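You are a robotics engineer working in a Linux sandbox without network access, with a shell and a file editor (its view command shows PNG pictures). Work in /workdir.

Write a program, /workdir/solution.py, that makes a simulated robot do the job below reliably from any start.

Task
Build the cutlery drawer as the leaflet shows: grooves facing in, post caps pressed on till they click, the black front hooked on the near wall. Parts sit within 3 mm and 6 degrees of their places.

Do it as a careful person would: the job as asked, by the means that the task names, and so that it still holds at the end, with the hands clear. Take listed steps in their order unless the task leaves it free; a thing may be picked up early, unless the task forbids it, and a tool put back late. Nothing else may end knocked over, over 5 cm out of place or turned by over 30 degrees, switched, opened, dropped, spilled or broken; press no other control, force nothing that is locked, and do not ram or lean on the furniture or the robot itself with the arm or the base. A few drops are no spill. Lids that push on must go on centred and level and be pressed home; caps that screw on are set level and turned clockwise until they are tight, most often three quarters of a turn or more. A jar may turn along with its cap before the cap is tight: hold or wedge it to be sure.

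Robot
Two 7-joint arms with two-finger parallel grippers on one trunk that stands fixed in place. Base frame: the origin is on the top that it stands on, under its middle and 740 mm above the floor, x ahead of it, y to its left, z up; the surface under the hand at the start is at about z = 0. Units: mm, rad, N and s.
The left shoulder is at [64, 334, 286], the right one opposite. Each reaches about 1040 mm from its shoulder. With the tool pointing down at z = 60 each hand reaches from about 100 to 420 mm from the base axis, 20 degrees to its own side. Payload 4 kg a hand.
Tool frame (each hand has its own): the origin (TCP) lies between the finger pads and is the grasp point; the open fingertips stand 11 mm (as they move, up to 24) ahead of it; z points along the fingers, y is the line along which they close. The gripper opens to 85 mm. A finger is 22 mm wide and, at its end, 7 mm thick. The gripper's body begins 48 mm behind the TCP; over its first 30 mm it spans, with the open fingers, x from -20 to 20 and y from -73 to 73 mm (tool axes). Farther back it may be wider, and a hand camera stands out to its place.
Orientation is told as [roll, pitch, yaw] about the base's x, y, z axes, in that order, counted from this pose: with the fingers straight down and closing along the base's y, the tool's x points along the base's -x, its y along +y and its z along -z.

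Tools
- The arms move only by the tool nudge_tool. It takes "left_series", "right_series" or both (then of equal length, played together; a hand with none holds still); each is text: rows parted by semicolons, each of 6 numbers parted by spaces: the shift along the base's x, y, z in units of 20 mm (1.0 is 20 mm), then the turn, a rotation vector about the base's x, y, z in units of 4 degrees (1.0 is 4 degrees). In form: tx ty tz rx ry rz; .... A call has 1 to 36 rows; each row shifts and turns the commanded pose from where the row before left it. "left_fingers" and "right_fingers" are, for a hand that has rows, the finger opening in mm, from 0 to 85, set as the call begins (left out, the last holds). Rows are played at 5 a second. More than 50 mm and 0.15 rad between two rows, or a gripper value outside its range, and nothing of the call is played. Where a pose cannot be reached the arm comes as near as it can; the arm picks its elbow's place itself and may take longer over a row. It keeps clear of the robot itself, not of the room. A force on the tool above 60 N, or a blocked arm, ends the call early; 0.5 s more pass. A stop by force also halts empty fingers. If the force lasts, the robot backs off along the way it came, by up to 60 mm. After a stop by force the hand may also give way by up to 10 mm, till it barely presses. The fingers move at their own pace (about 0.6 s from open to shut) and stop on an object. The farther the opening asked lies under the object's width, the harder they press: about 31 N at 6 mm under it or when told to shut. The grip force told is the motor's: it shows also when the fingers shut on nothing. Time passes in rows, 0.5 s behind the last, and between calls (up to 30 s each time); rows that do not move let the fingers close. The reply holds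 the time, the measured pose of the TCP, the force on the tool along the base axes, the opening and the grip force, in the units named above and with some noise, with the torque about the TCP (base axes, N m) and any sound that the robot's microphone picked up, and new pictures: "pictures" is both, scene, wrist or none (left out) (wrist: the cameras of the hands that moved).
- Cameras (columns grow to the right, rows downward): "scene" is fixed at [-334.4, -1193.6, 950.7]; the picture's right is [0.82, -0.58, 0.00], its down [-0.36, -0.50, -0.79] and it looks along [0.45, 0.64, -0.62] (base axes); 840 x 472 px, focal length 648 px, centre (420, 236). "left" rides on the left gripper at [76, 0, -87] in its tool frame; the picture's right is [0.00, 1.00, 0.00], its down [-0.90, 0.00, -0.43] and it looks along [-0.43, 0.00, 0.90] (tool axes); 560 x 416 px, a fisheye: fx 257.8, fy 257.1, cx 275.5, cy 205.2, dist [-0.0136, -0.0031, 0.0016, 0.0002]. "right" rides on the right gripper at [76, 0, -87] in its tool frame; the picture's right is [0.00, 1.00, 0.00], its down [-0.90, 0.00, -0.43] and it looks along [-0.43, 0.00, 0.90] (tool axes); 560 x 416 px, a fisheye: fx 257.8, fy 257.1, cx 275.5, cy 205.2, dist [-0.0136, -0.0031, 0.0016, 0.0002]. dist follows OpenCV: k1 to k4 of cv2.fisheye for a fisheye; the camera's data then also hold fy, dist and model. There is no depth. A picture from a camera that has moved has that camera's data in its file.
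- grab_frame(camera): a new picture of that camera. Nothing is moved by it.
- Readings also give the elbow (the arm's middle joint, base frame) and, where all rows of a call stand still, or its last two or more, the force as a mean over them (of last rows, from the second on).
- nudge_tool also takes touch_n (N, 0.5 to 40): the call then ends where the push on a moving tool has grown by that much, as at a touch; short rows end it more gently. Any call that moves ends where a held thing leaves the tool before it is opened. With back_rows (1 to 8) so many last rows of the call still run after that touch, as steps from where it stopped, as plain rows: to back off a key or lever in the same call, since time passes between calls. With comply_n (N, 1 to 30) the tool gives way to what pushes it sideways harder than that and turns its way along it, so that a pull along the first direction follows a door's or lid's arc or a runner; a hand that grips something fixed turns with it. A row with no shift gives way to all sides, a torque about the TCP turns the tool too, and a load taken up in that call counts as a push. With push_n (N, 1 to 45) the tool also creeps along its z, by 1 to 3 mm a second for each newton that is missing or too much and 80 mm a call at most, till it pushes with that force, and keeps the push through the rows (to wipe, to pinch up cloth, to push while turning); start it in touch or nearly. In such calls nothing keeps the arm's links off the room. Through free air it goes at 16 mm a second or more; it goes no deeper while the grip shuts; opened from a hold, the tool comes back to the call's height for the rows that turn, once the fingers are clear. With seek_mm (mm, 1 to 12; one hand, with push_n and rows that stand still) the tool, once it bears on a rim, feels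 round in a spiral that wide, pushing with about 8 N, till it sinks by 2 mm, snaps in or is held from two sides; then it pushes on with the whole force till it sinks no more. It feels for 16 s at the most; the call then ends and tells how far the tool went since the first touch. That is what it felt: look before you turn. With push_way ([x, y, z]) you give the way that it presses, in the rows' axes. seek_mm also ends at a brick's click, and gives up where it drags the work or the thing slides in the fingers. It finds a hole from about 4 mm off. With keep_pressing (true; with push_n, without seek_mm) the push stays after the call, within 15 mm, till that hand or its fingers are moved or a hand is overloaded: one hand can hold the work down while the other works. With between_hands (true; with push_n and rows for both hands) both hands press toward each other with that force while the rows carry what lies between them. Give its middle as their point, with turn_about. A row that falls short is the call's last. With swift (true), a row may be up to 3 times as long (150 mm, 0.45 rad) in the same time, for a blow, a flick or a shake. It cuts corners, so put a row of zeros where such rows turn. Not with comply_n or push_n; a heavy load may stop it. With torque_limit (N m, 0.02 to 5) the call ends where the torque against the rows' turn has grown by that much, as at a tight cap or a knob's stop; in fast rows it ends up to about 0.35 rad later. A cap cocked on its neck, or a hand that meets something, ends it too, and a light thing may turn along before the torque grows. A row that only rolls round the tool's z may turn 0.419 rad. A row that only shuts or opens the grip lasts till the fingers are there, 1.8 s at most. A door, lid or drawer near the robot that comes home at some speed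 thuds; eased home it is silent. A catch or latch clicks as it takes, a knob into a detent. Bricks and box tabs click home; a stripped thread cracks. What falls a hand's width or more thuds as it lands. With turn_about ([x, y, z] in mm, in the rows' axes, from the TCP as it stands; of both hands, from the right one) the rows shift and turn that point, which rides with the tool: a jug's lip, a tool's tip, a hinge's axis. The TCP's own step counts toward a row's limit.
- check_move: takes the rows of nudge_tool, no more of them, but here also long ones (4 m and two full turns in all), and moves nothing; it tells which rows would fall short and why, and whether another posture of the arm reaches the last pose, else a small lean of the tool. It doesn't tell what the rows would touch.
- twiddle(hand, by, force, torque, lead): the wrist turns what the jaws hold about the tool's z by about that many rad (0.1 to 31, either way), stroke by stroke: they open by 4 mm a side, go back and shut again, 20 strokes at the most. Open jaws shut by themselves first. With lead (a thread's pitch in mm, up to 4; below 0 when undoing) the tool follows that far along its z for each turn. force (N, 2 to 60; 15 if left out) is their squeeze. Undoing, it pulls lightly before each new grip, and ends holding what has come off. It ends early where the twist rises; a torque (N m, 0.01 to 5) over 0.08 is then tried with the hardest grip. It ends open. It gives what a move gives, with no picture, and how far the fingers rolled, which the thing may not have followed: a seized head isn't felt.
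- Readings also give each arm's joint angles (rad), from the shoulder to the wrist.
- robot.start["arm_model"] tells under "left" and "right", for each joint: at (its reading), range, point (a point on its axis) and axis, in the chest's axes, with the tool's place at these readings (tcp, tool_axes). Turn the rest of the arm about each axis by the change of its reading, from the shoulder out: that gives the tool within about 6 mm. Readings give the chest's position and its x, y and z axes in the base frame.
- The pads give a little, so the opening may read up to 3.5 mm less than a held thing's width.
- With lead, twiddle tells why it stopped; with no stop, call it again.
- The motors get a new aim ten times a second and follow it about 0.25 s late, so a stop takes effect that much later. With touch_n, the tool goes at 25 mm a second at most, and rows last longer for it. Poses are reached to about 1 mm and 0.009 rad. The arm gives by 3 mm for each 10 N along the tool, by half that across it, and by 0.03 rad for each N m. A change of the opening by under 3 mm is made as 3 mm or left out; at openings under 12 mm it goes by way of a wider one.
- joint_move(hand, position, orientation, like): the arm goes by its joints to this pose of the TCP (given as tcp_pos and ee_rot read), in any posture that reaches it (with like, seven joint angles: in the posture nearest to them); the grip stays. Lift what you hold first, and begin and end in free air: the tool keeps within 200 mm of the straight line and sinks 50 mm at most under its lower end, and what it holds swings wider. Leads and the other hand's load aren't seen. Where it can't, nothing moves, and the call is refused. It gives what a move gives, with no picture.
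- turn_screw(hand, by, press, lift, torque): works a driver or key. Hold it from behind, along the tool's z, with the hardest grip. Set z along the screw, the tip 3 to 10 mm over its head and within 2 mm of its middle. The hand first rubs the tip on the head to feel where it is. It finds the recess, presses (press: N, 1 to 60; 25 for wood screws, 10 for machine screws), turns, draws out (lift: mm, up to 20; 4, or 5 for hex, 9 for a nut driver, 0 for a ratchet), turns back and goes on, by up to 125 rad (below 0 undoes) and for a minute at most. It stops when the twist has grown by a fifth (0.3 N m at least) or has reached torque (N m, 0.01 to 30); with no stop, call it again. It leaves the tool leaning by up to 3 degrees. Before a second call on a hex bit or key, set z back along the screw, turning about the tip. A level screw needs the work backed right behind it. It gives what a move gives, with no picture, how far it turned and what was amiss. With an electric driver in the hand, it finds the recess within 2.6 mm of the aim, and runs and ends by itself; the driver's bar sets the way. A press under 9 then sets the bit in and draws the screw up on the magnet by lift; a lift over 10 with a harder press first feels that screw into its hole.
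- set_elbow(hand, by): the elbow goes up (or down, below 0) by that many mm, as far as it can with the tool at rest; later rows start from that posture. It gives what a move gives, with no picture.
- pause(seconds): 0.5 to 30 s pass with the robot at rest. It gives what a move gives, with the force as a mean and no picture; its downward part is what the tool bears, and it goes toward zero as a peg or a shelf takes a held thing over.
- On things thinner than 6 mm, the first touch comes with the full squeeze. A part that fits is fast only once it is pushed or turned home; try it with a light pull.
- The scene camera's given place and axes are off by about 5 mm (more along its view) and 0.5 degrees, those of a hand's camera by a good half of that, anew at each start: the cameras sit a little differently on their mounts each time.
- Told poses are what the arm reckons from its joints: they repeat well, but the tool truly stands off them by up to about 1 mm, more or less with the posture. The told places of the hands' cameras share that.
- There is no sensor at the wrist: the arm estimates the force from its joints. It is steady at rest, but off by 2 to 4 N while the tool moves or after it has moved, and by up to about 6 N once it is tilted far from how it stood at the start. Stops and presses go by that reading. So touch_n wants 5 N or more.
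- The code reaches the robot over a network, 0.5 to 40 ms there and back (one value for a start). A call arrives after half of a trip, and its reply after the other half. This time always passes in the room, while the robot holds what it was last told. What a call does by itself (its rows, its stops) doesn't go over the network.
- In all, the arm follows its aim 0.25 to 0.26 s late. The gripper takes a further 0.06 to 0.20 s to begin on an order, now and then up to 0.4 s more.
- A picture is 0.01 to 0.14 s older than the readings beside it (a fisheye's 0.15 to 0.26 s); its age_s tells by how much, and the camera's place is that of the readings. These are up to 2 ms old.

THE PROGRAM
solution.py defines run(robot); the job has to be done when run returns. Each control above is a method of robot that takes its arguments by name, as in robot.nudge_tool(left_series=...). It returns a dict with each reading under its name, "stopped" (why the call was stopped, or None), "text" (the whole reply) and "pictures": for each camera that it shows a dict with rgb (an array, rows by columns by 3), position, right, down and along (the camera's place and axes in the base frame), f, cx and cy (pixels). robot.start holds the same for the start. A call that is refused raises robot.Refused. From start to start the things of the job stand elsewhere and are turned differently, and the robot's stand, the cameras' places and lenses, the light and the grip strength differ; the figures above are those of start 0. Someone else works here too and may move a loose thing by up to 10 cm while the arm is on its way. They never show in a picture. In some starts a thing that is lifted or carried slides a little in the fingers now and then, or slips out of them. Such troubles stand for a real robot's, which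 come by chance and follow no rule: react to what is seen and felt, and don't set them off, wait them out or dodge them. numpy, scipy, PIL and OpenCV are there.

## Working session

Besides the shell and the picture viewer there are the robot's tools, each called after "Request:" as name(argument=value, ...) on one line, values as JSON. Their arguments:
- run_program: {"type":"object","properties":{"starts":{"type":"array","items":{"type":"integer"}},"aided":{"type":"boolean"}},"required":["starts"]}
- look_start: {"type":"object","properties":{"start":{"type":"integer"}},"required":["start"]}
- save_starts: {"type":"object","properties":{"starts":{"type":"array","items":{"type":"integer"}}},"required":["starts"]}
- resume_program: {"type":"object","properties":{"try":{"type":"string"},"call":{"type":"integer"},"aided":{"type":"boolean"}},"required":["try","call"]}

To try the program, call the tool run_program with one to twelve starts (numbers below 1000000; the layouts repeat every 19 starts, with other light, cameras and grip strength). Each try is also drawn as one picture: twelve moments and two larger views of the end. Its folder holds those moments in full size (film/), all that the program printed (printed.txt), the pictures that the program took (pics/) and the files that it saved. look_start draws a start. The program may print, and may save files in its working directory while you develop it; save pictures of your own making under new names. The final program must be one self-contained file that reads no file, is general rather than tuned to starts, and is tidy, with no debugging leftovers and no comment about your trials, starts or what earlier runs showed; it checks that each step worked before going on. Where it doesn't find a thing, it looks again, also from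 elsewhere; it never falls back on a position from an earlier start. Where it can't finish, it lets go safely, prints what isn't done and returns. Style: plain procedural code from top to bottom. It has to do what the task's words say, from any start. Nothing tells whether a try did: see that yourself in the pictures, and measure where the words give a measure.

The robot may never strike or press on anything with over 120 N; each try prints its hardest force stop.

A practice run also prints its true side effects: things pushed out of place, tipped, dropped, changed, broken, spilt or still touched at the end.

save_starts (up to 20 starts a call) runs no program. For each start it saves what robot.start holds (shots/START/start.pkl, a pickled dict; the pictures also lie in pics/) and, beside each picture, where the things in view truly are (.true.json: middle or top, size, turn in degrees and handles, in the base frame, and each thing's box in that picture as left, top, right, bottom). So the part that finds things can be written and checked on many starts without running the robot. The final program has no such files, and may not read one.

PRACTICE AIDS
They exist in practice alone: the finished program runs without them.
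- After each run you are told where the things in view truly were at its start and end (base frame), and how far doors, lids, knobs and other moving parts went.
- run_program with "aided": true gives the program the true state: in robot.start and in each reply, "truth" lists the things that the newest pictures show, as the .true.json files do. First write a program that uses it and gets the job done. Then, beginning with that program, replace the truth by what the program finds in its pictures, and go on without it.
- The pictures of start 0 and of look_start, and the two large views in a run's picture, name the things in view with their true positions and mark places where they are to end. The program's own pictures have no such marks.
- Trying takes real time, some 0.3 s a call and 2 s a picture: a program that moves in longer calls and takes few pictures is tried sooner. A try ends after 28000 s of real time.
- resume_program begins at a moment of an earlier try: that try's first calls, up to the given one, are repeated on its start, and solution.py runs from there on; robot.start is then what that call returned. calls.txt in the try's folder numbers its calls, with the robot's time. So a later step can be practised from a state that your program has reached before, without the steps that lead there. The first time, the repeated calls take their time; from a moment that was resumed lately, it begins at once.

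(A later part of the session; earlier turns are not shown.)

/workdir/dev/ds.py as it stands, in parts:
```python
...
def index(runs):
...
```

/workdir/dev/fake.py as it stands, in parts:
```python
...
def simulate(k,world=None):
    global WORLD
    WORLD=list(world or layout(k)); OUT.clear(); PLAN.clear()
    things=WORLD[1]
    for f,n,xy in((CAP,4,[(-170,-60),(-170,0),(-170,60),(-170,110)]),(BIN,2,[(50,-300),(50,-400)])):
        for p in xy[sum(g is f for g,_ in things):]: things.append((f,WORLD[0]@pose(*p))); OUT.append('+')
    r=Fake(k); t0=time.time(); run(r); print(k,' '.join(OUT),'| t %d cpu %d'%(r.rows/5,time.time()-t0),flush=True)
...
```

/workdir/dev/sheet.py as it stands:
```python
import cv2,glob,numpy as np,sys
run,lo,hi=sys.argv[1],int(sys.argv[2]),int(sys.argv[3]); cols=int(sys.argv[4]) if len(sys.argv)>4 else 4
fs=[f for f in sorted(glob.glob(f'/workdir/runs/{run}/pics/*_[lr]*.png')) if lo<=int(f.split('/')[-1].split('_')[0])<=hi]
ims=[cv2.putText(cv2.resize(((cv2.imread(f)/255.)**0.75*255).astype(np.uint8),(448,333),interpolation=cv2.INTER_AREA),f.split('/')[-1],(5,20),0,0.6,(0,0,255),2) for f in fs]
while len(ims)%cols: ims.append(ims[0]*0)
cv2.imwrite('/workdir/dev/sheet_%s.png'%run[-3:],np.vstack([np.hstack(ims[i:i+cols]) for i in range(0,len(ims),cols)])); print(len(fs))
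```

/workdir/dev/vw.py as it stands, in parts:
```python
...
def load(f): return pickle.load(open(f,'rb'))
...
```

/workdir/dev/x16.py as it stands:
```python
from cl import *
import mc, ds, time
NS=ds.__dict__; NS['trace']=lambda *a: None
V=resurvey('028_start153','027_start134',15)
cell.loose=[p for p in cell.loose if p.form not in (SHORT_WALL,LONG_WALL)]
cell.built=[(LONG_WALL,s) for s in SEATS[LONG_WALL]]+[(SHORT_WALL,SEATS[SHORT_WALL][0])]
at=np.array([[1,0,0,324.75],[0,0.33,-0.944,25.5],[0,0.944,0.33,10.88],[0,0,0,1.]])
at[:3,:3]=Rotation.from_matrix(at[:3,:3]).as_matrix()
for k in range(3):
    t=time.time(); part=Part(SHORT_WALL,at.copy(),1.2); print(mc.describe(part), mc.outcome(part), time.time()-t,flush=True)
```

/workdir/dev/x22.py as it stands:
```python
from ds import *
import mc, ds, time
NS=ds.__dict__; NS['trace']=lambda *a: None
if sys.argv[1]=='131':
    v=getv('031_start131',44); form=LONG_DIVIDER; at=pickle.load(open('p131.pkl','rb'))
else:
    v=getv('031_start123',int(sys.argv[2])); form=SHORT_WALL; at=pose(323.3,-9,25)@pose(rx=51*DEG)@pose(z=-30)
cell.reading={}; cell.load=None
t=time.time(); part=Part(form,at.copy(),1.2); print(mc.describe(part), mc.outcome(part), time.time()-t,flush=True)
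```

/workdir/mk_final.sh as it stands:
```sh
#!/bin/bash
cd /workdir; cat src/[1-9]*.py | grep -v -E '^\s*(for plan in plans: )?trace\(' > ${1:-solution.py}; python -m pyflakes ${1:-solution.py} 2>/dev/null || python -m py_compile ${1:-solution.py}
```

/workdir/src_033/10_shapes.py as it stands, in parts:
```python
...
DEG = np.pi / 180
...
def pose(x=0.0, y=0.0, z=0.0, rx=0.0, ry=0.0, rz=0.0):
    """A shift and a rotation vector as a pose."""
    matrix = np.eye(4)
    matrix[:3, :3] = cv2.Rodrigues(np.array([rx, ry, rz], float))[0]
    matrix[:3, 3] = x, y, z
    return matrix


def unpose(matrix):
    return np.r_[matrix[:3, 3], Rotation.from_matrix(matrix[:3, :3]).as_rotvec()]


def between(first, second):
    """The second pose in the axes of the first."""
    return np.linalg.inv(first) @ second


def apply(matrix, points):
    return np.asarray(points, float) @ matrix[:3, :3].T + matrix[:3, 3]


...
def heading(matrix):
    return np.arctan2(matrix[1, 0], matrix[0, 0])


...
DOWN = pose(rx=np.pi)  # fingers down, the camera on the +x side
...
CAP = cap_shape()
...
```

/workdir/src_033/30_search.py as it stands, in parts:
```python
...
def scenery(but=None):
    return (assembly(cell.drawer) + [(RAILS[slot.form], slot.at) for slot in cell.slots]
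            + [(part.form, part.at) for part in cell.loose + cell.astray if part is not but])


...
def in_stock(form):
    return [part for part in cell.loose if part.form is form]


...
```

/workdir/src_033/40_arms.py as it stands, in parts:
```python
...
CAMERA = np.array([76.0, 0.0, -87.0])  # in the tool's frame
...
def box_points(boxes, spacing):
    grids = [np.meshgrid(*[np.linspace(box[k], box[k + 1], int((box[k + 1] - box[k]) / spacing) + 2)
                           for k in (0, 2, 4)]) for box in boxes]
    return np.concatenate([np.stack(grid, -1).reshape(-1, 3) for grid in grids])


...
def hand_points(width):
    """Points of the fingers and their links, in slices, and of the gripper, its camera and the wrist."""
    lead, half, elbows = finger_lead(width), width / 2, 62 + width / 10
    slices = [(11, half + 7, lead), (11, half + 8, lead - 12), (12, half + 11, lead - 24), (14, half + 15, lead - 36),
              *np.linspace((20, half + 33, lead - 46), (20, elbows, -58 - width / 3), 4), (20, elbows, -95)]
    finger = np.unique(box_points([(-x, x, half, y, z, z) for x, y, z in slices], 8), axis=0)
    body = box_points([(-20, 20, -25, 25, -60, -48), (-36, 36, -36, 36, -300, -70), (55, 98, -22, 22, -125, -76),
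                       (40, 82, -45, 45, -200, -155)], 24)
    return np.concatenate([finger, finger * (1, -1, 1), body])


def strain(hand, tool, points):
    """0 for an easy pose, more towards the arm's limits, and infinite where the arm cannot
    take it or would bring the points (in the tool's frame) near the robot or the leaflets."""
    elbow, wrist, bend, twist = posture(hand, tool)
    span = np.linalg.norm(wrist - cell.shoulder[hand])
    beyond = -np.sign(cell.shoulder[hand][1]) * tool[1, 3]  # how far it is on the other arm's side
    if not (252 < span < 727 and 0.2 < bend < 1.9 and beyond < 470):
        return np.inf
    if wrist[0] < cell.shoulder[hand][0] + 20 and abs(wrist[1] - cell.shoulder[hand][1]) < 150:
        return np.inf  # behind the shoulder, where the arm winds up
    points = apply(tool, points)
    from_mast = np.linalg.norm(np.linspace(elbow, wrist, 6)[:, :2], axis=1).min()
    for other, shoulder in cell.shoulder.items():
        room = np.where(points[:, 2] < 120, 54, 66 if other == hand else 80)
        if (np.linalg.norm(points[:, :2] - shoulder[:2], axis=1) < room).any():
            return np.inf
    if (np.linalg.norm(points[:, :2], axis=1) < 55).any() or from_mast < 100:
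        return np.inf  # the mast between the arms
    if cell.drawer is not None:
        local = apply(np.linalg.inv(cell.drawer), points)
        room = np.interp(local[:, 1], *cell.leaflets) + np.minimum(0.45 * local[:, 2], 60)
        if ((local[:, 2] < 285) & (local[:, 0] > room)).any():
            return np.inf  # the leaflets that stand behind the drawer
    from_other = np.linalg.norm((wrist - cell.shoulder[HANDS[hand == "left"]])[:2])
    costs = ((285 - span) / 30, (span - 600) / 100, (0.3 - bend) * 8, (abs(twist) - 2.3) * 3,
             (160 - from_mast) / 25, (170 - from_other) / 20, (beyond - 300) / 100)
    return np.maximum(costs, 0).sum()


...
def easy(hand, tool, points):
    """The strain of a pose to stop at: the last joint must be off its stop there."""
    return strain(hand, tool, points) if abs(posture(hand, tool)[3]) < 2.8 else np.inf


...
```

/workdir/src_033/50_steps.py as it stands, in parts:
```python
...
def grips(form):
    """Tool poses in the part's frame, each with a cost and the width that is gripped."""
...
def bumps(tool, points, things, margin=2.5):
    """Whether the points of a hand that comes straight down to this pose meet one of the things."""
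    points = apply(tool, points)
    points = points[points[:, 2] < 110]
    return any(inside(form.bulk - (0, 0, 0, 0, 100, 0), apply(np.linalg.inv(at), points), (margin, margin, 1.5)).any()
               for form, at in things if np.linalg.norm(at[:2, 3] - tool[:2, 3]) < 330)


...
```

View /workdir/dev/sheet_165.png

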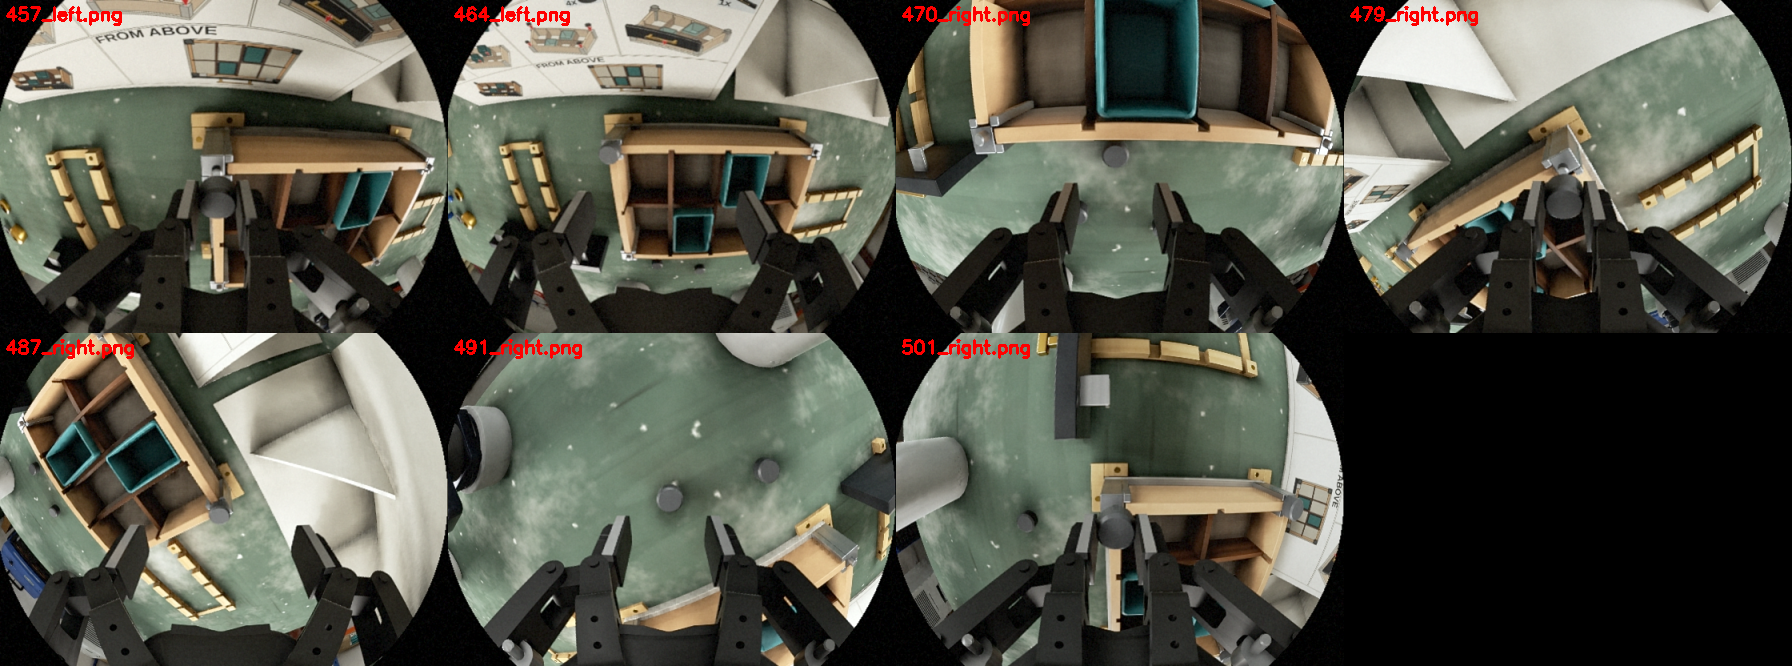

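View /workdir/dev/sheet_168.png

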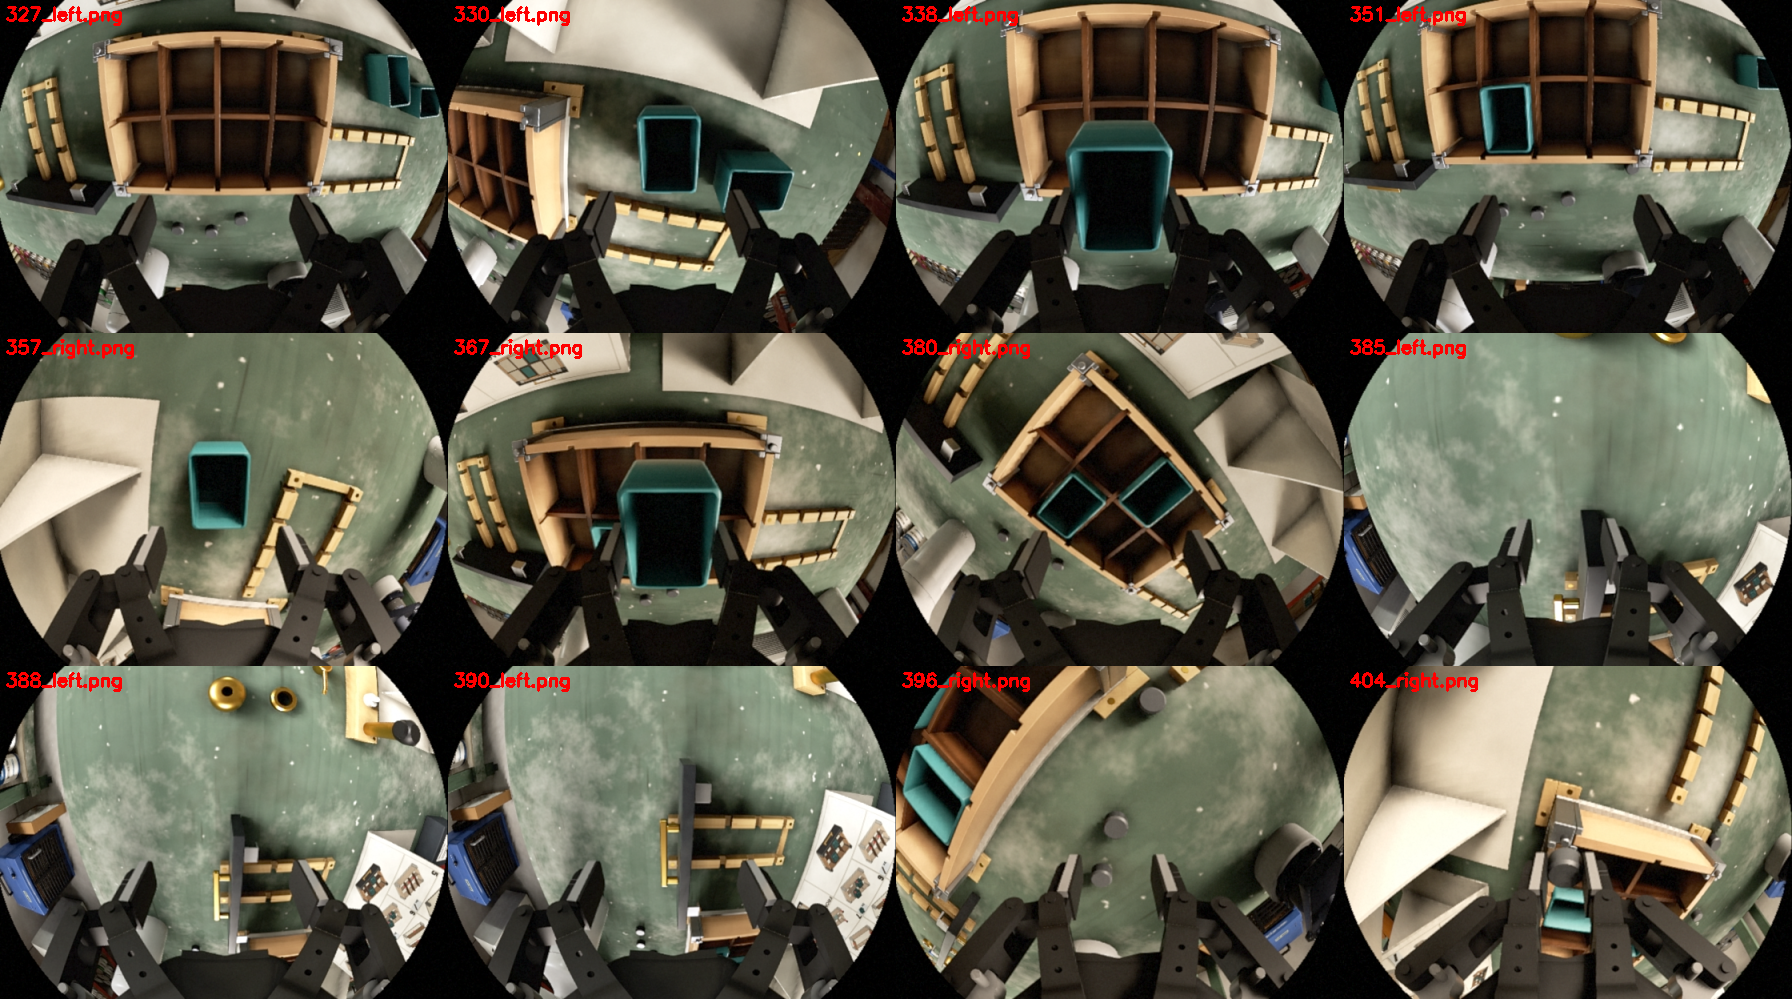

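```bash
cd /workdir && ls runs/033_start168/pics | grep png | awk -F_ '$1>404' | tr '\n' ' '; python dev/sheet.py 033_start168 405 560 5
```

```text
415_right.png 420_right.png 431_right.png 439_right.png 443_right.png 452_right.png 460_right.png 465_left.png 467_left.png 469_left.png 472_left.png 474_left.png 477_left.png 480_left.png 482_left.png 485_left.png 488_left.png 492_left.png 494_left.png 497_left.png 502_left.png 506_left.png 508_left.png 511_left.png 514_left.png 518_left.png 520_left.png 524_left.png 527_left.png 529_left.png 531_left.png 534_left.png 536_left.png 538_left.png 541_left.png 546_right.png 548_right.png 553_left.png 556_left.png 558_left.png 560_left.png 562_left.png 564_left.png 573_left.png 580_left.png 582_left.png 592_left.png 601_left.png 41
```

View /workdir/dev/sheet_168.png

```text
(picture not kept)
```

```bash
cd /workdir && cat src/30_search.py
```

```text
# ---------------------------------------------------------------- finding things in pictures

def level_grid(origin, counts, step):
    """Points on the level plane around the origin; rows run along its x."""
    x, y = np.meshgrid(*[(np.arange(n) - (n - 1) / 2) * step for n in counts], indexing="ij")
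    return apply(origin, np.stack([x, y, 0 * x], -1))


def spot_drawer(view):
    """The score and pose of the best white plate of the drawer's size with darker bench all round."""
    white = view.rgb.min(2) / np.percentile(view.rgb.min(2), 97)
    best = (-1.0, None)
    for yaw in np.arange(-42, 43, 3) * DEG:
        points = level_grid(pose(*view.tool[:2, 3], FLOOR, rz=yaw), (150, 220), 4.0)
        shown = visible(view, points.reshape(-1, 3)).reshape(150, 220)
        plan = np.where(shown, np.minimum(sample(white, project(view, points)), 0.8), 0.4)
        sides = [np.roll(strip, side * (half - 1), axis) - np.roll(strip, side * (half + 2), axis)
                 for axis, half, strip in ((0, 25, cv2.blur(plan, (51, 3))), (1, 35, cv2.blur(plan, (3, 31))))
                 for side in (-1, 1)]
        score = np.min(sides, 0) + np.mean(sides, 0)
        peak = np.unravel_index(score.argmax(), score.shape)
        if score[peak] > best[0]:
            best = score[peak], pose(*points[peak][:2], rz=yaw)
    return best


def plan_of(colour, views, points):
    """How much the points have this colour, judged most by the views from straight above."""
    total, weights = 0.4e-6, 1e-6  # what no view shows stays undecided
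    for view in views:
        ray = view.camera[:3, 3] - points
        distance = np.linalg.norm(ray, axis=-1)
        weight = (ray[..., 2] / distance) ** 4 * (200 / distance) ** 2
        weight[weight < 0.004] = 0
        weight[weight > 0] *= visible(view, points[weight > 0])
        total, weights = total + weight * sample(likeness(view, colour), project(view, points)), weights + weight
    return (total / weights).astype(np.float32)


def top_pattern(form, yaw, step):
    """Weights that sum a plan over the form's top face, less its border and what is beyond a board's ends."""
    length, width = form.size[:2] / 2
    count = int((length + 26) / step) * 2 + 1
    x, y, _ = np.abs(level_grid(pose(rz=-yaw), (count, count), step)).transpose(2, 0, 1)
    outside = np.hypot(x, y) - length if form is CAP else np.maximum(x - length, y - width)
    if form is BIN:
        outside = np.abs(outside + 1.5) - 1.5
    areas = [(1, np.clip(0.5 - outside / step, 0, 1)), (-1, (outside > 2) & (outside < 7))]
    if length > 5 * width:
        areas.append((-0.8, (np.abs(x - length - 14) < 10) & (y < width)))
    return sum(weight * area / area.sum() for weight, area in areas)


def spot(form, views, origin, extent, step=2.0):
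    """What looks like the form in an area around the origin, each with its score."""
    points = level_grid(at_height(origin, form.size[2] + 2), [int(e / step) for e in extent], step)
    plan = plan_of(form.colour, views, points)
    yaws = [0.0] if form is CAP else np.linspace(0, np.pi, 2 * int(form.size[0] / 4), endpoint=False)
    best, best_yaw = np.full(plan.shape, -1.0), np.zeros(plan.shape)
    for yaw in yaws:
        score = cv2.filter2D(plan, -1, top_pattern(form, yaw, step), borderType=cv2.BORDER_CONSTANT)
        best_yaw[score > best] = yaw
        best = np.maximum(best, score)
    peaks = (best >= cv2.dilate(best, np.ones((9, 9)))) & (best > 0.22)
    return [Part(form, pose(*point[:2], 2, rz=heading(origin) + yaw), score)
            for score, point, yaw in zip(best[peaks], points[peaks], best_yaw[peaks])]


def leaflet_edge(views):
    """For places along the drawer's y, how far behind its middle the white of the leaflets begins."""
    points = level_grid(at_height(cell.drawer @ pose(165), 0), (20, 330), 4.0)
    white = cv2.blur(plan_of("white", views, points), (9, 1)) > 0.35
    first = np.where(white.any(0), white.argmax(0), len(white))
    return apply(np.linalg.inv(cell.drawer), points[0])[:, 1], minimum_filter1d(125 + 4 * first, 41)


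def assembly(drawer):
    """The bottom and all that is built on it, as shapes and poses."""
    return [(BOTTOM, drawer)] + [(form, drawer @ local) for form, local in cell.built]


def scenery(but=None):
    return (assembly(cell.drawer) + [(RAILS[slot.form], slot.at) for slot in cell.slots]
            + [(part.form, part.at) for part in cell.loose + cell.astray if part is not but])


def footing(part):
    """The height at which a part stands: in a rack's slot or on the bench."""
    in_slot = any((np.abs(between(slot.at, part.at)[:2, 3]) < (90, 8)).all() for slot in cell.slots)
    return RACK if part.form in RAILS and (in_slot or not cell.slots) else 0.0


def overlaps(part, form, at):
    """Whether the part, seen from above, covers some of another thing."""
    length, width = part.form.size[:2] / 2
    points = apply(between(at, part.at), box_points([(-length, length, -width, width, 0, 0)], 4))
    return (np.abs(points[:, :2]) < form.size[:2] / 2 - 3 * (form is CAP)).all(1).any()


def free_seats(form):
    taken = [seat[:3, 3] for other, seat in cell.built if other is form]
    return [seat for seat in SEATS[form] if not any(np.allclose(seat[:3, 3], place) for place in taken)]


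def in_stock(form):
    return [part for part in cell.loose if part.form is form]


def robot_feet():
    """Where the two arms and the mast between them stand on the bench."""
    return np.array([shoulder[:2] for shoulder in cell.shoulder.values()] + [(0, 0)])


def take_stock(views, origin, extent):
    """Adds the likeliest loose parts in an area to the stock, as many of each form as are missing."""
    wanted = [form for form in FORMS for _ in free_seats(form)[len(in_stock(form)):]]
    finds = [part for form in FORMS if form in wanted for part in spot(form, views, origin, extent)]
    for part in sorted(finds, key=lambda part: -part.score):
        taken = [(BOTTOM, cell.drawer)] + [(other.form, other.at) for other in cell.loose]
        ours = inside(WORKPLACE, between(cell.drawer, part.at)[None, :3, 3], 70)[0]
        on_robot = np.linalg.norm(robot_feet() - part.at[:2, 3], axis=1).min() < 55
        if ours and not on_robot and part.form in wanted and not any(overlaps(part, *other) for other in taken):
            wanted.remove(part.form)
            cell.loose.append(part)
            measure(part, sorted(views, key=lambda view: np.linalg.norm(view.camera[:3, 3] - part.at[:3, 3]))[:2])


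def outline_found(form, edges, found):
    """How well the outline of the form's top was found, 0 to 1."""
    top = edges[:, 0, 2] > form.size[2] - 0.1
    ends = top & (np.abs(edges[:, 0, 0]) > form.size[0] / 2 - 0.6)
    shares = [found[part].sum() / (part.sum() + 1) for part in (top, top if form is CAP else ends)]
    return np.sqrt(shares[0] * shares[1])


def faces_right(form, at, views):
    """Whether a wall's dark grooves or the front's grey hooks show on its +y side rather than on the other."""
    marks = [(x + dx, 3.2, 60) for x in form.cuts for dx in (-1.5, 0, 1.5)]
    if form is FRONT:
        marks = box_points([(x - 7, x + 7, 15, 25, 68, 68) for x in (-105, 105)], 4)
    evidence = 0.0
    for view in views:
        points = np.array([apply(at, marks), apply(at @ HALF_TURN, marks)])
        shown = visible(view, points[0]) & visible(view, points[1])
        image = likeness(view, "grey") if form is FRONT else -np.log(view.rgb[..., 1] + 5)
        this, other = sample(image, project(view, points))
        evidence += ((this - other) * shown).mean()
    return evidence > 0


def measure(part, views):
    """Fits a standing part to the views and finds which way it faces. Returns how well it fits."""
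    form, others, fits = part.form, scenery(part), []
    sided = form is FRONT or bool(form.cuts)
    for turn in (0, np.pi) if sided else (0,):
        start = at_height(part.at, footing(part)) @ pose(rz=turn)
        values, edges, found = settle(
            lambda v: [(view, form, start @ pose(*v[:3], rz=v[3]), others) for view in views],
            np.zeros(4), (5, 5, 0.2, 0 if form is CAP else 0.06), (8, 5, 3, 3) if form is BIN else (8, 5, 3, 2, 2))
        at, quality = start @ pose(*values[:3], rz=values[3]), outline_found(form, edges, found)
        fits.append(((sided and faces_right(form, at, views)) + quality + found.sum() / (len(found) + 1), quality, at))
    _, quality, part.at = max(fits, key=lambda fit: fit[0])
    return quality


def find_near(part, view):
    """Finds a part again in a close view. Returns whether it is there."""
    others = [(other.form, other.at) for other in cell.loose if other is not part] + [(BOTTOM, cell.drawer)]
    finds = [find for find in spot(part.form, [view], part.at, part.form.size[:2] + 200)
             if not any(overlaps(find, *other) for other in others)]
    before = part.at
    for find in sorted(finds, key=lambda find: np.linalg.norm(find.at[:2, 3] - before[:2, 3]) / 300 - find.score)[:3]:
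        part.at = find.at
        quality = measure(part, [view])
        trace("near", find.score, quality)
        if quality > 0.5:
            return True
    part.at = before
    return False
```

```bash
cd /workdir && ls runs/033_start170/pics | grep png | awk -F_ '$1>430' | tr '\n' ' '; python dev/sheet.py 033_start170 470 580 5; python - <<'EOF'
import json,glob,numpy as np
for f in sorted(glob.glob('/workdir/runs/033_start170/pics/*_[lr]*.json')):
    n=int(f.split('/')[-1].split('_')[0])
    if n>=470:
        d=json.load(open(f)); print(f.split('/')[-1],np.round(d['position']),np.round(d['along'],2),np.round(d['right'],2))
EOF
```

```text
439_right.png 442_right.png 452_right.png 465_right.png 472_left.png 481_left.png 488_left.png 495_right.png 502_right.png 504_right.png 508_right.png 511_right.png 515_right.png 517_right.png 524_right.png 526_right.png 530_right.png 533_right.png 542_right.png 550_right.png 556_left.png 565_left.png 574_left.png 578_left.png 587_left.png 598_left.png 600_left.png 608_left.png 618_left.png 20
472_left.json [ 251. -240.  169.] [-0.55 -0.15 -0.82] [ 0.26 -0.97  0.  ]
481_left.json [451. -63. 203.] [-0.15 -0.55 -0.82] [ 0.97 -0.26 -0.  ]
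488_left.json [380. -68. 286.] [-0.11 -0.42 -0.9 ] [ 0.97 -0.26  0.  ]
495_right.json [ 278. -328.  118.] [-0.91 -0.   -0.41] [ 0. -1. -0.]
502_right.json [ 261. -328.  338.] [-0.44 -0.   -0.9 ] [ 0. -1.  0.]
504_right.json [ 222. -232.  338.] [-0.4  -0.16 -0.9 ] [ 0.36 -0.93  0.  ]
508_right.json [ 170. -368.  338.] [ 0.16  0.4  -0.9 ] [-0.93  0.36  0.  ]
511_right.json [ 204. -446.  338.] [-0.25  0.36 -0.9 ] [-0.82 -0.57  0.  ]
515_right.json [ 227. -221.  225.] [ 0.17 -0.4  -0.9 ] [ 0.92  0.4  -0.  ]
517_right.json [ 176. -181.  225.] [ 0.42 -0.08 -0.9 ] [ 0.19  0.98 -0.  ]
524_right.json [ 197. -488.  226.] [ 0.3  0.3 -0.9] [-0.71  0.71 -0.  ]
526_right.json [ 227. -429.  225.] [ 0.17  0.4  -0.9 ] [-0.92  0.4   0.  ]
530_right.json [ 281. -328.  117.] [-0.91  0.   -0.41] [-0. -1.  0.]
533_right.json [ 244. -111.  162.] [-0.57 -0.33 -0.75] [ 0.5  -0.87 -0.  ]
542_right.json [ 483. -499.  195.] [-0.33  0.57 -0.75] [-0.86 -0.51  0.  ]
550_right.json [ 384. -456.  288.] [-0.21  0.38 -0.9 ] [-0.86 -0.5  -0.01]
556_left.json [ 264. -144.  189.] [-0.34 -0.09 -0.94] [ 0.26 -0.97 -0.  ]
565_left.json [ 317. -134.  219.] [-0.38 -0.1  -0.92] [ 0.26 -0.97 -0.  ]
574_left.json [ 262. -271.  286.] [-0.11  0.41 -0.9 ] [-0.96 -0.27 -0.  ]
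578_left.json [ 264. -327.  146.] [-0.76 -0.   -0.65] [ 0. -1.  0.]
587_left.json [ 305. -312.  178.] [-0.38 -0.66 -0.65] [ 0.87 -0.5   0.  ]
598_left.json [ 291. -400.  286.] [-0.1   0.41 -0.91] [-0.97 -0.24 -0.  ]
600_left.json [214. -32. 294.] [-0.    0.43 -0.9 ] [-1. -0.  0.]
608_left.json [ 224. -358.  279.] [-0.    0.43 -0.9 ] [-1. -0.  0.]
618_left.json [ 296. -333.  286.] [ 0.    0.43 -0.9 ] [-1.  0.  0.]
```

View /workdir/dev/sheet_170.png

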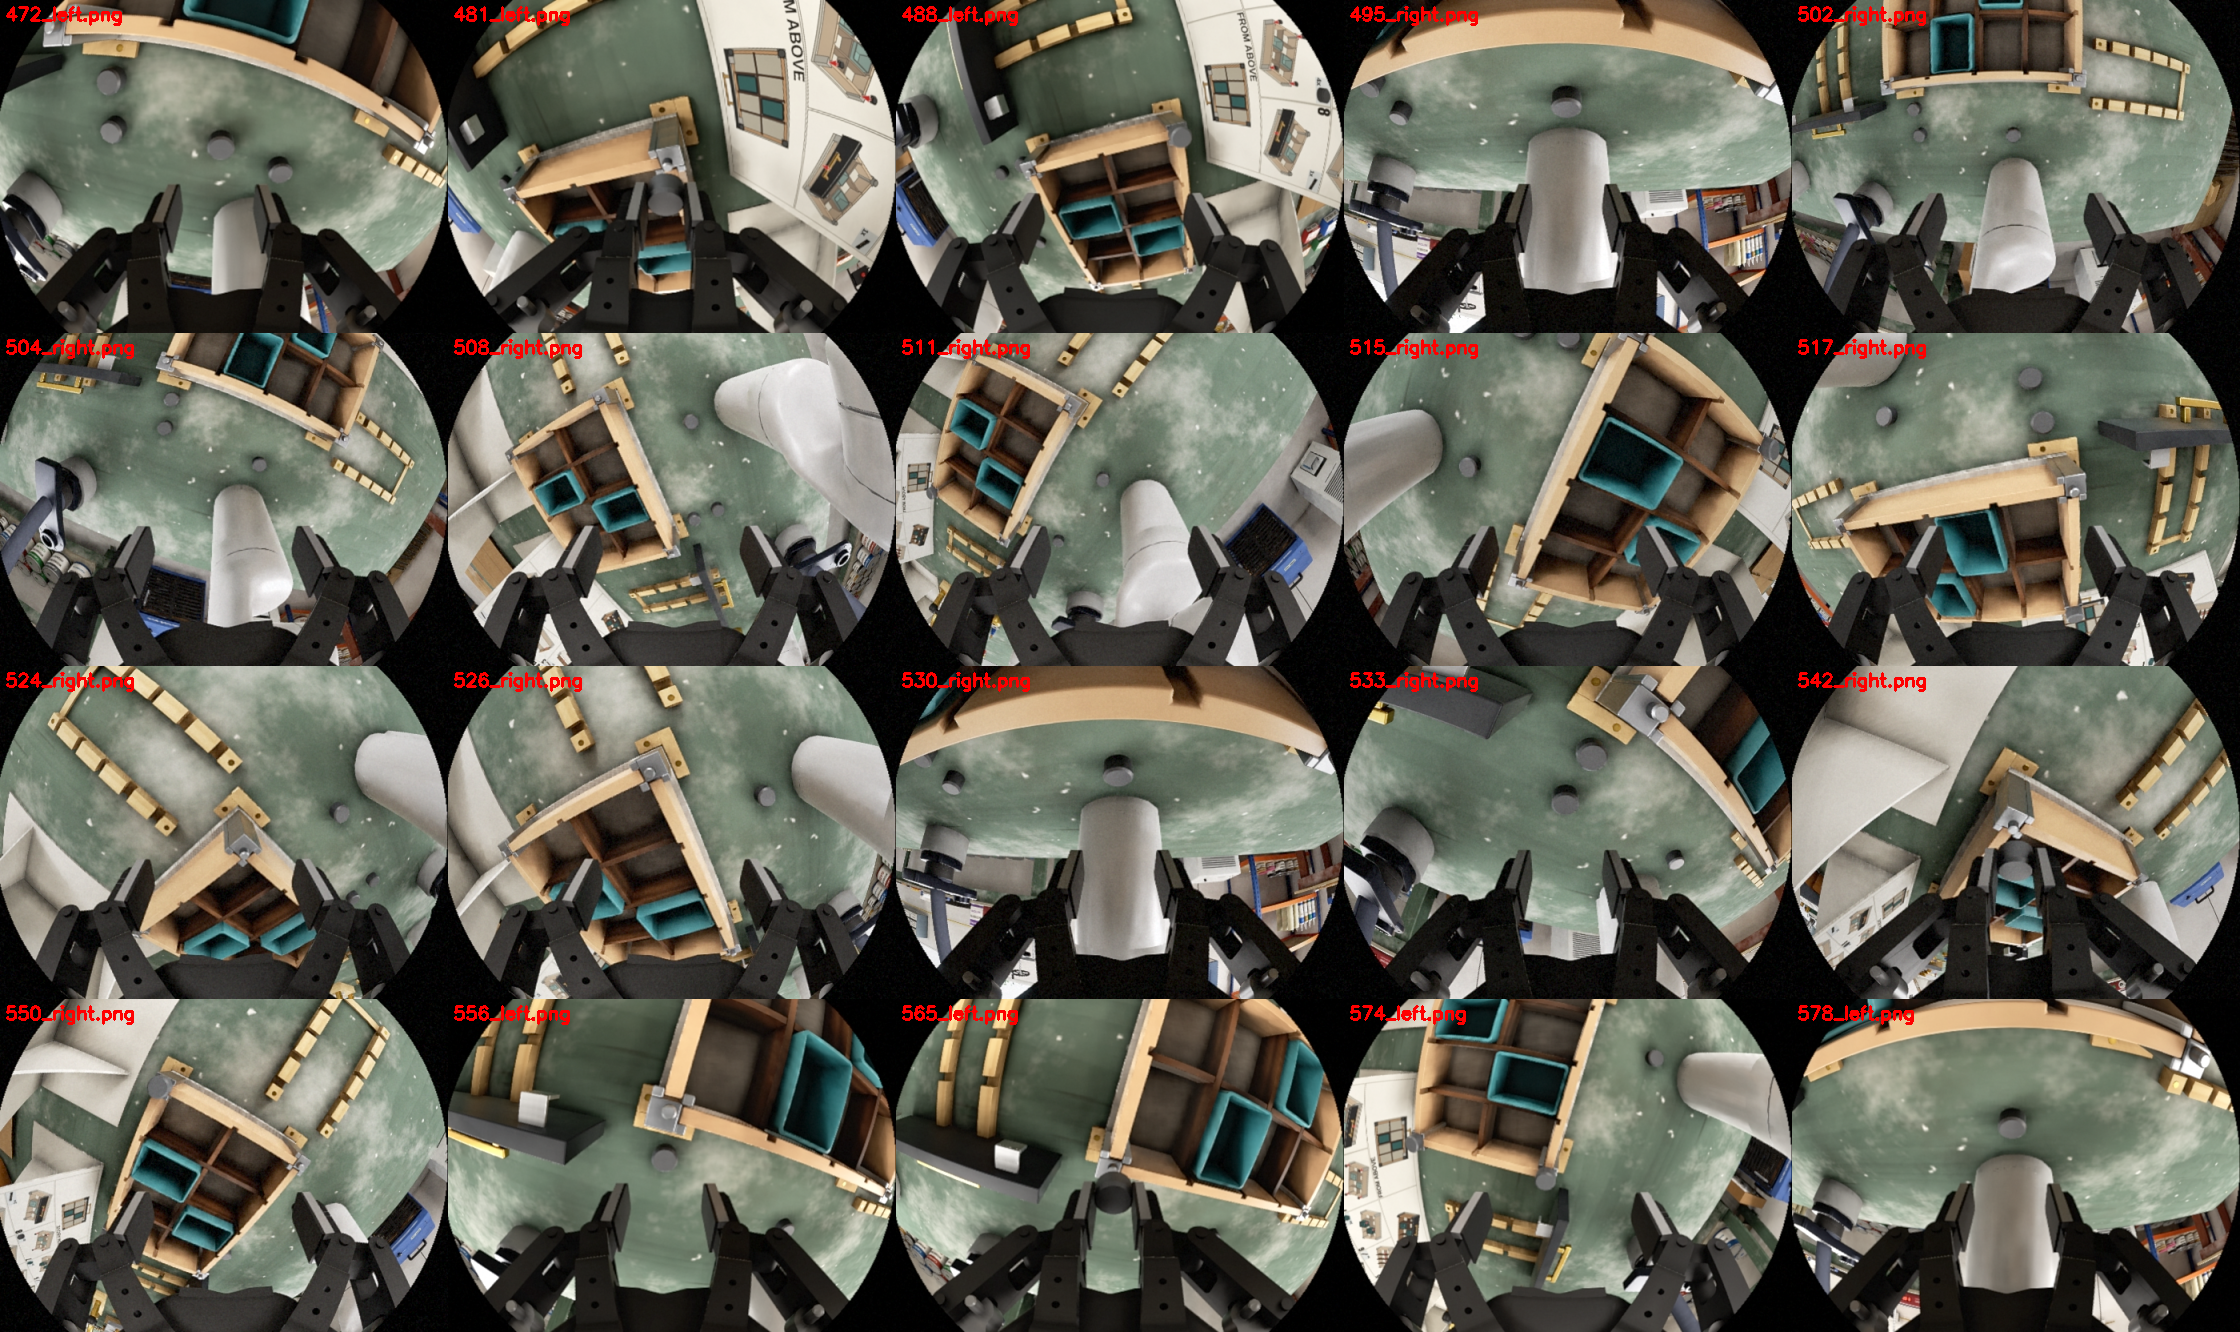

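```bash
cd /workdir && cat > dev/x32.py <<'EOF'
import sys
sys.argv=['x']
exec(open('/workdir/dev/fake.py').read().split("if __name__")[0])
_np=next_plan
def next_plan(form):
    if form is CAP:
        part=[p for p in in_stock(form) if abs(p.at[1,3]+328)<3][0]
        pts=hand_points(40); dense=box_points([(36,98,-22,22,-125,-76)],5); cam=box_points([(55,98,-22,22,-125,-76)],5)
        for cost,grip,width in grips(form):
            take=part.at@grip
            if np.isfinite(easy('right',take,pts)) and not bumps(take,pts,scenery(),1.2):
                print(np.round(unpose(between(DOWN,take))[3:]/DEG),'camera at',np.round(apply(take,CAMERA)),'sparse2.5',bumps(take,pts,scenery()),'dense camera',bumps(take,cam,scenery(),0),'with bracket',bumps(take,dense,scenery(),0))
        raise SystemExit
    return _np(form)
def finish(): pass
simulate(18)
EOF
OMP_NUM_THREADS=1 timeout 500 python dev/x32.py
```

```text
(no output)
```

```bash
cd /workdir && cat > dev/x32.py <<'EOF'
import sys
sys.argv=['x']
exec(open('/workdir/dev/fake.py').read().split("if __name__")[0])
_np=next_plan
def next_plan(form):
    if form is CAP:
        part=[p for p in in_stock(form) if abs(p.at[1,3]+328)<3][0]
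        pts=hand_points(40); dense=box_points([(36,98,-22,22,-125,-76)],5); cam=box_points([(55,98,-22,22,-125,-76)],5)
        for dx in (-3,0,3):
          for cost,grip,width in grips(form):
            take=pose(*(part.at[:3,3]+(dx,0,0)))@grip
            if np.isfinite(easy('right',take,pts)) and (not bumps(take,pts,scenery(),1.2) or (dx==0 and abs(heading(take))<0.1)):
                print(dx,np.round(unpose(between(DOWN,take))[3:]/DEG),'camera at',np.round(apply(take,CAMERA)),'sparse',bumps(take,pts,scenery(),1.2),bumps(take,pts,scenery()),'dense camera',bumps(take,cam,scenery(),0),'with bracket',bumps(take,dense,scenery(),0))
        raise SystemExit
    return _np(form)
def finish(): pass
simulate(18)
EOF
OMP_NUM_THREADS=1 timeout 500 python dev/x32.py
```

```text
-3 [ 21. -36.  57.] camera at [ 212. -440.   46.] sparse False False dense camera False with bracket False
0 [  0. -32.  -0.] camera at [ 273. -328.   63.] sparse True True dense camera True with bracket True
0 [  0. -40.  -0.] camera at [ 279. -328.   46.] sparse False True dense camera True with bracket True
0 [  0. -47.  -0.] camera at [ 283. -328.   31.] sparse True True dense camera True with bracket True
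3 [  0. -40.  -0.] camera at [ 282. -328.   46.] sparse False False dense camera True with bracket True
3 [-26. -34. -72.] camera at [ 187. -203.   46.] sparse False False dense camera False with bracket False
```

```bash
cd /workdir && python - <<'EOF'
p='src/40_arms.py'; s=open(p).read()
old=s[s.index("    body = box_points([(-20, 20, -25, 25, -60, -48)"):s.index("def strain(")]
new='''    body = box_points([(-20, 20, -25, 25, -60, -48), (-36, 36, -36, 36, -300, -70), (55, 98, -22, 22, -125, -76),
                       (40, 82, -45, 45, -200, -155)], 24)
    underside = box_points([(36, 98, -22, 22, -76, -76), (-36, 36, -36, 36, -70, -70)], 11)  # no wall fits between these
    return np.concatenate([finger, finger * (1, -1, 1), body, np.unique(underside, axis=0)])


'''
s=s.replace(old,new).replace("-70, -70)], 11)  # no wall fits between these","-70, -70)], 11)  # too close for a wall")
open(p,'w').write(s)
EOF
awk 'length>120' src/40_arms.py; OMP_NUM_THREADS=1 timeout 100 python dev/x32.py; (OMP_NUM_THREADS=1 timeout 500 python dev/fake.py 18 0 2 3 7 8 15 5 1 4 > dev/f_m1.txt 2>&1 & OMP_NUM_THREADS=1 timeout 500 python dev/fake.py 6 9 10 11 12 13 14 16 17 > dev/f_m2.txt 2>&1; wait); cat dev/f_m1.txt dev/f_m2.txt | grep -v "is built" | sort -n
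```

```text
-3 [ 21. -36.  57.] camera at [ 212. -440.   46.] sparse False False dense camera False with bracket False
0 [  0. -32.  -0.] camera at [ 273. -328.   63.] sparse True True dense camera True with bracket True
0 [  0. -40.  -0.] camera at [ 279. -328.   46.] sparse True True dense camera True with bracket True
0 [  0. -47.  -0.] camera at [ 283. -328.   31.] sparse True True dense camera True with bracket True
3 [-26. -34. -72.] camera at [ 187. -203.   46.] sparse False False dense camera False with bracket False
0 r0 l0 r0 r5 r0 r2 r2 r2 r2 r0 l9 r24 l5 r24 l0 | t 688 cpu 20
1 l0 l0 l0 l0 l0 l5 l5 l5 l0 r0 l9 r0 r5 r0 l0 | t 644 cpu 27
2 r0 l0 r0 r5 r0 r2 r2 r2 r2 r0 l9 r16 l9 l24 l0 | t 688 cpu 18
3 r0 l0 r0 r5 r0 r2 r2 r2 r2 r0 l16 r24 l5 r24 l0 | t 676 cpu 15
4 l0 l0 l0 l0 l0 l5 l5 l5 l0 l9 l0 r5 r9 r0 l0 | t 620 cpu 27
5 l0 l5 l0 l0 l0 l5 l2 l2 lp24 l0 l16 r5 r24 r0 l5 | t 627 cpu 20
6 l0 l0 l0 l0 l0 l5 l5 l5 l0 l0 l5 r0 r5 r0 l0 | t 620 cpu 29
7 r0 l0 r0 r5 r0 r2 r2 r2 r2 r0 l24 r24 l9 r16 l0 | t 684 cpu 17
8 r0 l0 r0 r5 r0 r2 r2 r2 r2 r0 l16 r32 l3 r16 l0 | t 676 cpu 28
9 l0 l0 l0 l0 l0 l5 l5 l5 l0 r0 l2 r0 r9 r0 l0 | t 644 cpu 30
10 l0 l0 l0 l0 l0 l5 l5 l5 l0 r0 l16 r0 r5 r0 l0 | t 643 cpu 28
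11 l0 l0 l0 l0 l0 l5 l5 l5 r0 r0 l0 r0 r5 r0 l0 | t 645 cpu 32
12 l0 l0 l0 l0 l0 l5 l5 l5 l0 r0 l0 r0 r16 r0 l0 | t 633 cpu 27
13 l0 l0 l0 l0 l0 l5 l5 l5 l0 r0 l5 r5 r9 r0 l0 | t 643 cpu 28
14 l0 l0 l0 l0 l0 l5 l5 l5 l0 r0 l2 r0 r9 r0 l0 | t 642 cpu 28
15 r0 l0 r0 r5 r0 r2 r2 r2 r2 r0 l16 r16 l0 r24 l0 | t 679 cpu 36
16 l0 l0 l0 l0 l0 l5 l5 l5 l0 r0 l24 r9 r9 r0 l0 | t 648 cpu 60
17 l0 l0 l0 l0 l0 l5 l5 l5 l2 r0 l2 r0 r0 r0 l0 | t 645 cpu 30
18 r0 l0 r0 r5 r0 r2 r2 r2 r2 r0 l16 r16 l5 l16 l0 | t 667 cpu 77
```

```bash
cd /workdir/dev && (OMP_NUM_THREADS=1 timeout 200 python x22.py 131 & OMP_NUM_THREADS=1 timeout 200 python x16.py; wait); cd .. && ./mk_final.sh && python dev/lint.py solution.py; grep -n "trace\|truth\|pickle\|open(" solution.py; awk 'length>120' solution.py; mkdir -p src_034 && cp src/*.py src_034/ && cp solution.py src_034/solution_034.txt; diff src_033/solution_033.txt solution.py
```

```text
long divider [116 295   3] up [  0 -90   0] slide(-13,7>-9,5)+rescue(narrow) 4.5749289989471436
short wall [ -66 -172   20] up [ 0 71 19] slide(-15,0>-11,-10)+rescue 6.288597822189331
short wall [ -66 -172   20] up [ 0 71 19] slide(-15,0>-11,-7)+rescue 5.184902906417847
short wall [ -66 -172   20] up [ 0 71 19] slide(-15,0>-11,-10)+rescue 5.178128957748413
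unused globals []
undefined top form
undefined top y
undefined top x
623c623,624
<     return np.concatenate([finger, finger * (1, -1, 1), body])
---
>     underside = box_points([(36, 98, -22, 22, -76, -76), (-36, 36, -36, 36, -70, -70)], 11)  # too close for a wall
>     return np.concatenate([finger, finger * (1, -1, 1), body, np.unique(underside, axis=0)])
```

```bash
cd /workdir && python - <<'EOF'
p='src/40_arms.py'; s=open(p).read()
s=s.replace('''    underside = box_points([(36, 98, -22, 22, -76, -76), (-36, 36, -36, 36, -70, -70)], 11)  # too close for a wall
''','''    # The underside has its points so close that no wall fits between them.
    underside = box_points([(36, 98, -22, 22, -76, -76), (-36, 36, -36, 36, -70, -70)], 11)
''')
open(p,'w').write(s)
EOF
./mk_final.sh && cp src/*.py src_034/ && cp solution.py src_034/solution_034.txt; diff src_033/solution_033.txt solution.py
```

```text
623c623,625
<     return np.concatenate([finger, finger * (1, -1, 1), body])
---
>     # The underside has its points so close that no wall fits between them.
>     underside = box_points([(36, 98, -22, 22, -76, -76), (-36, 36, -36, 36, -70, -70)], 11)
>     return np.concatenate([finger, finger * (1, -1, 1), body, np.unique(underside, axis=0)])
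```

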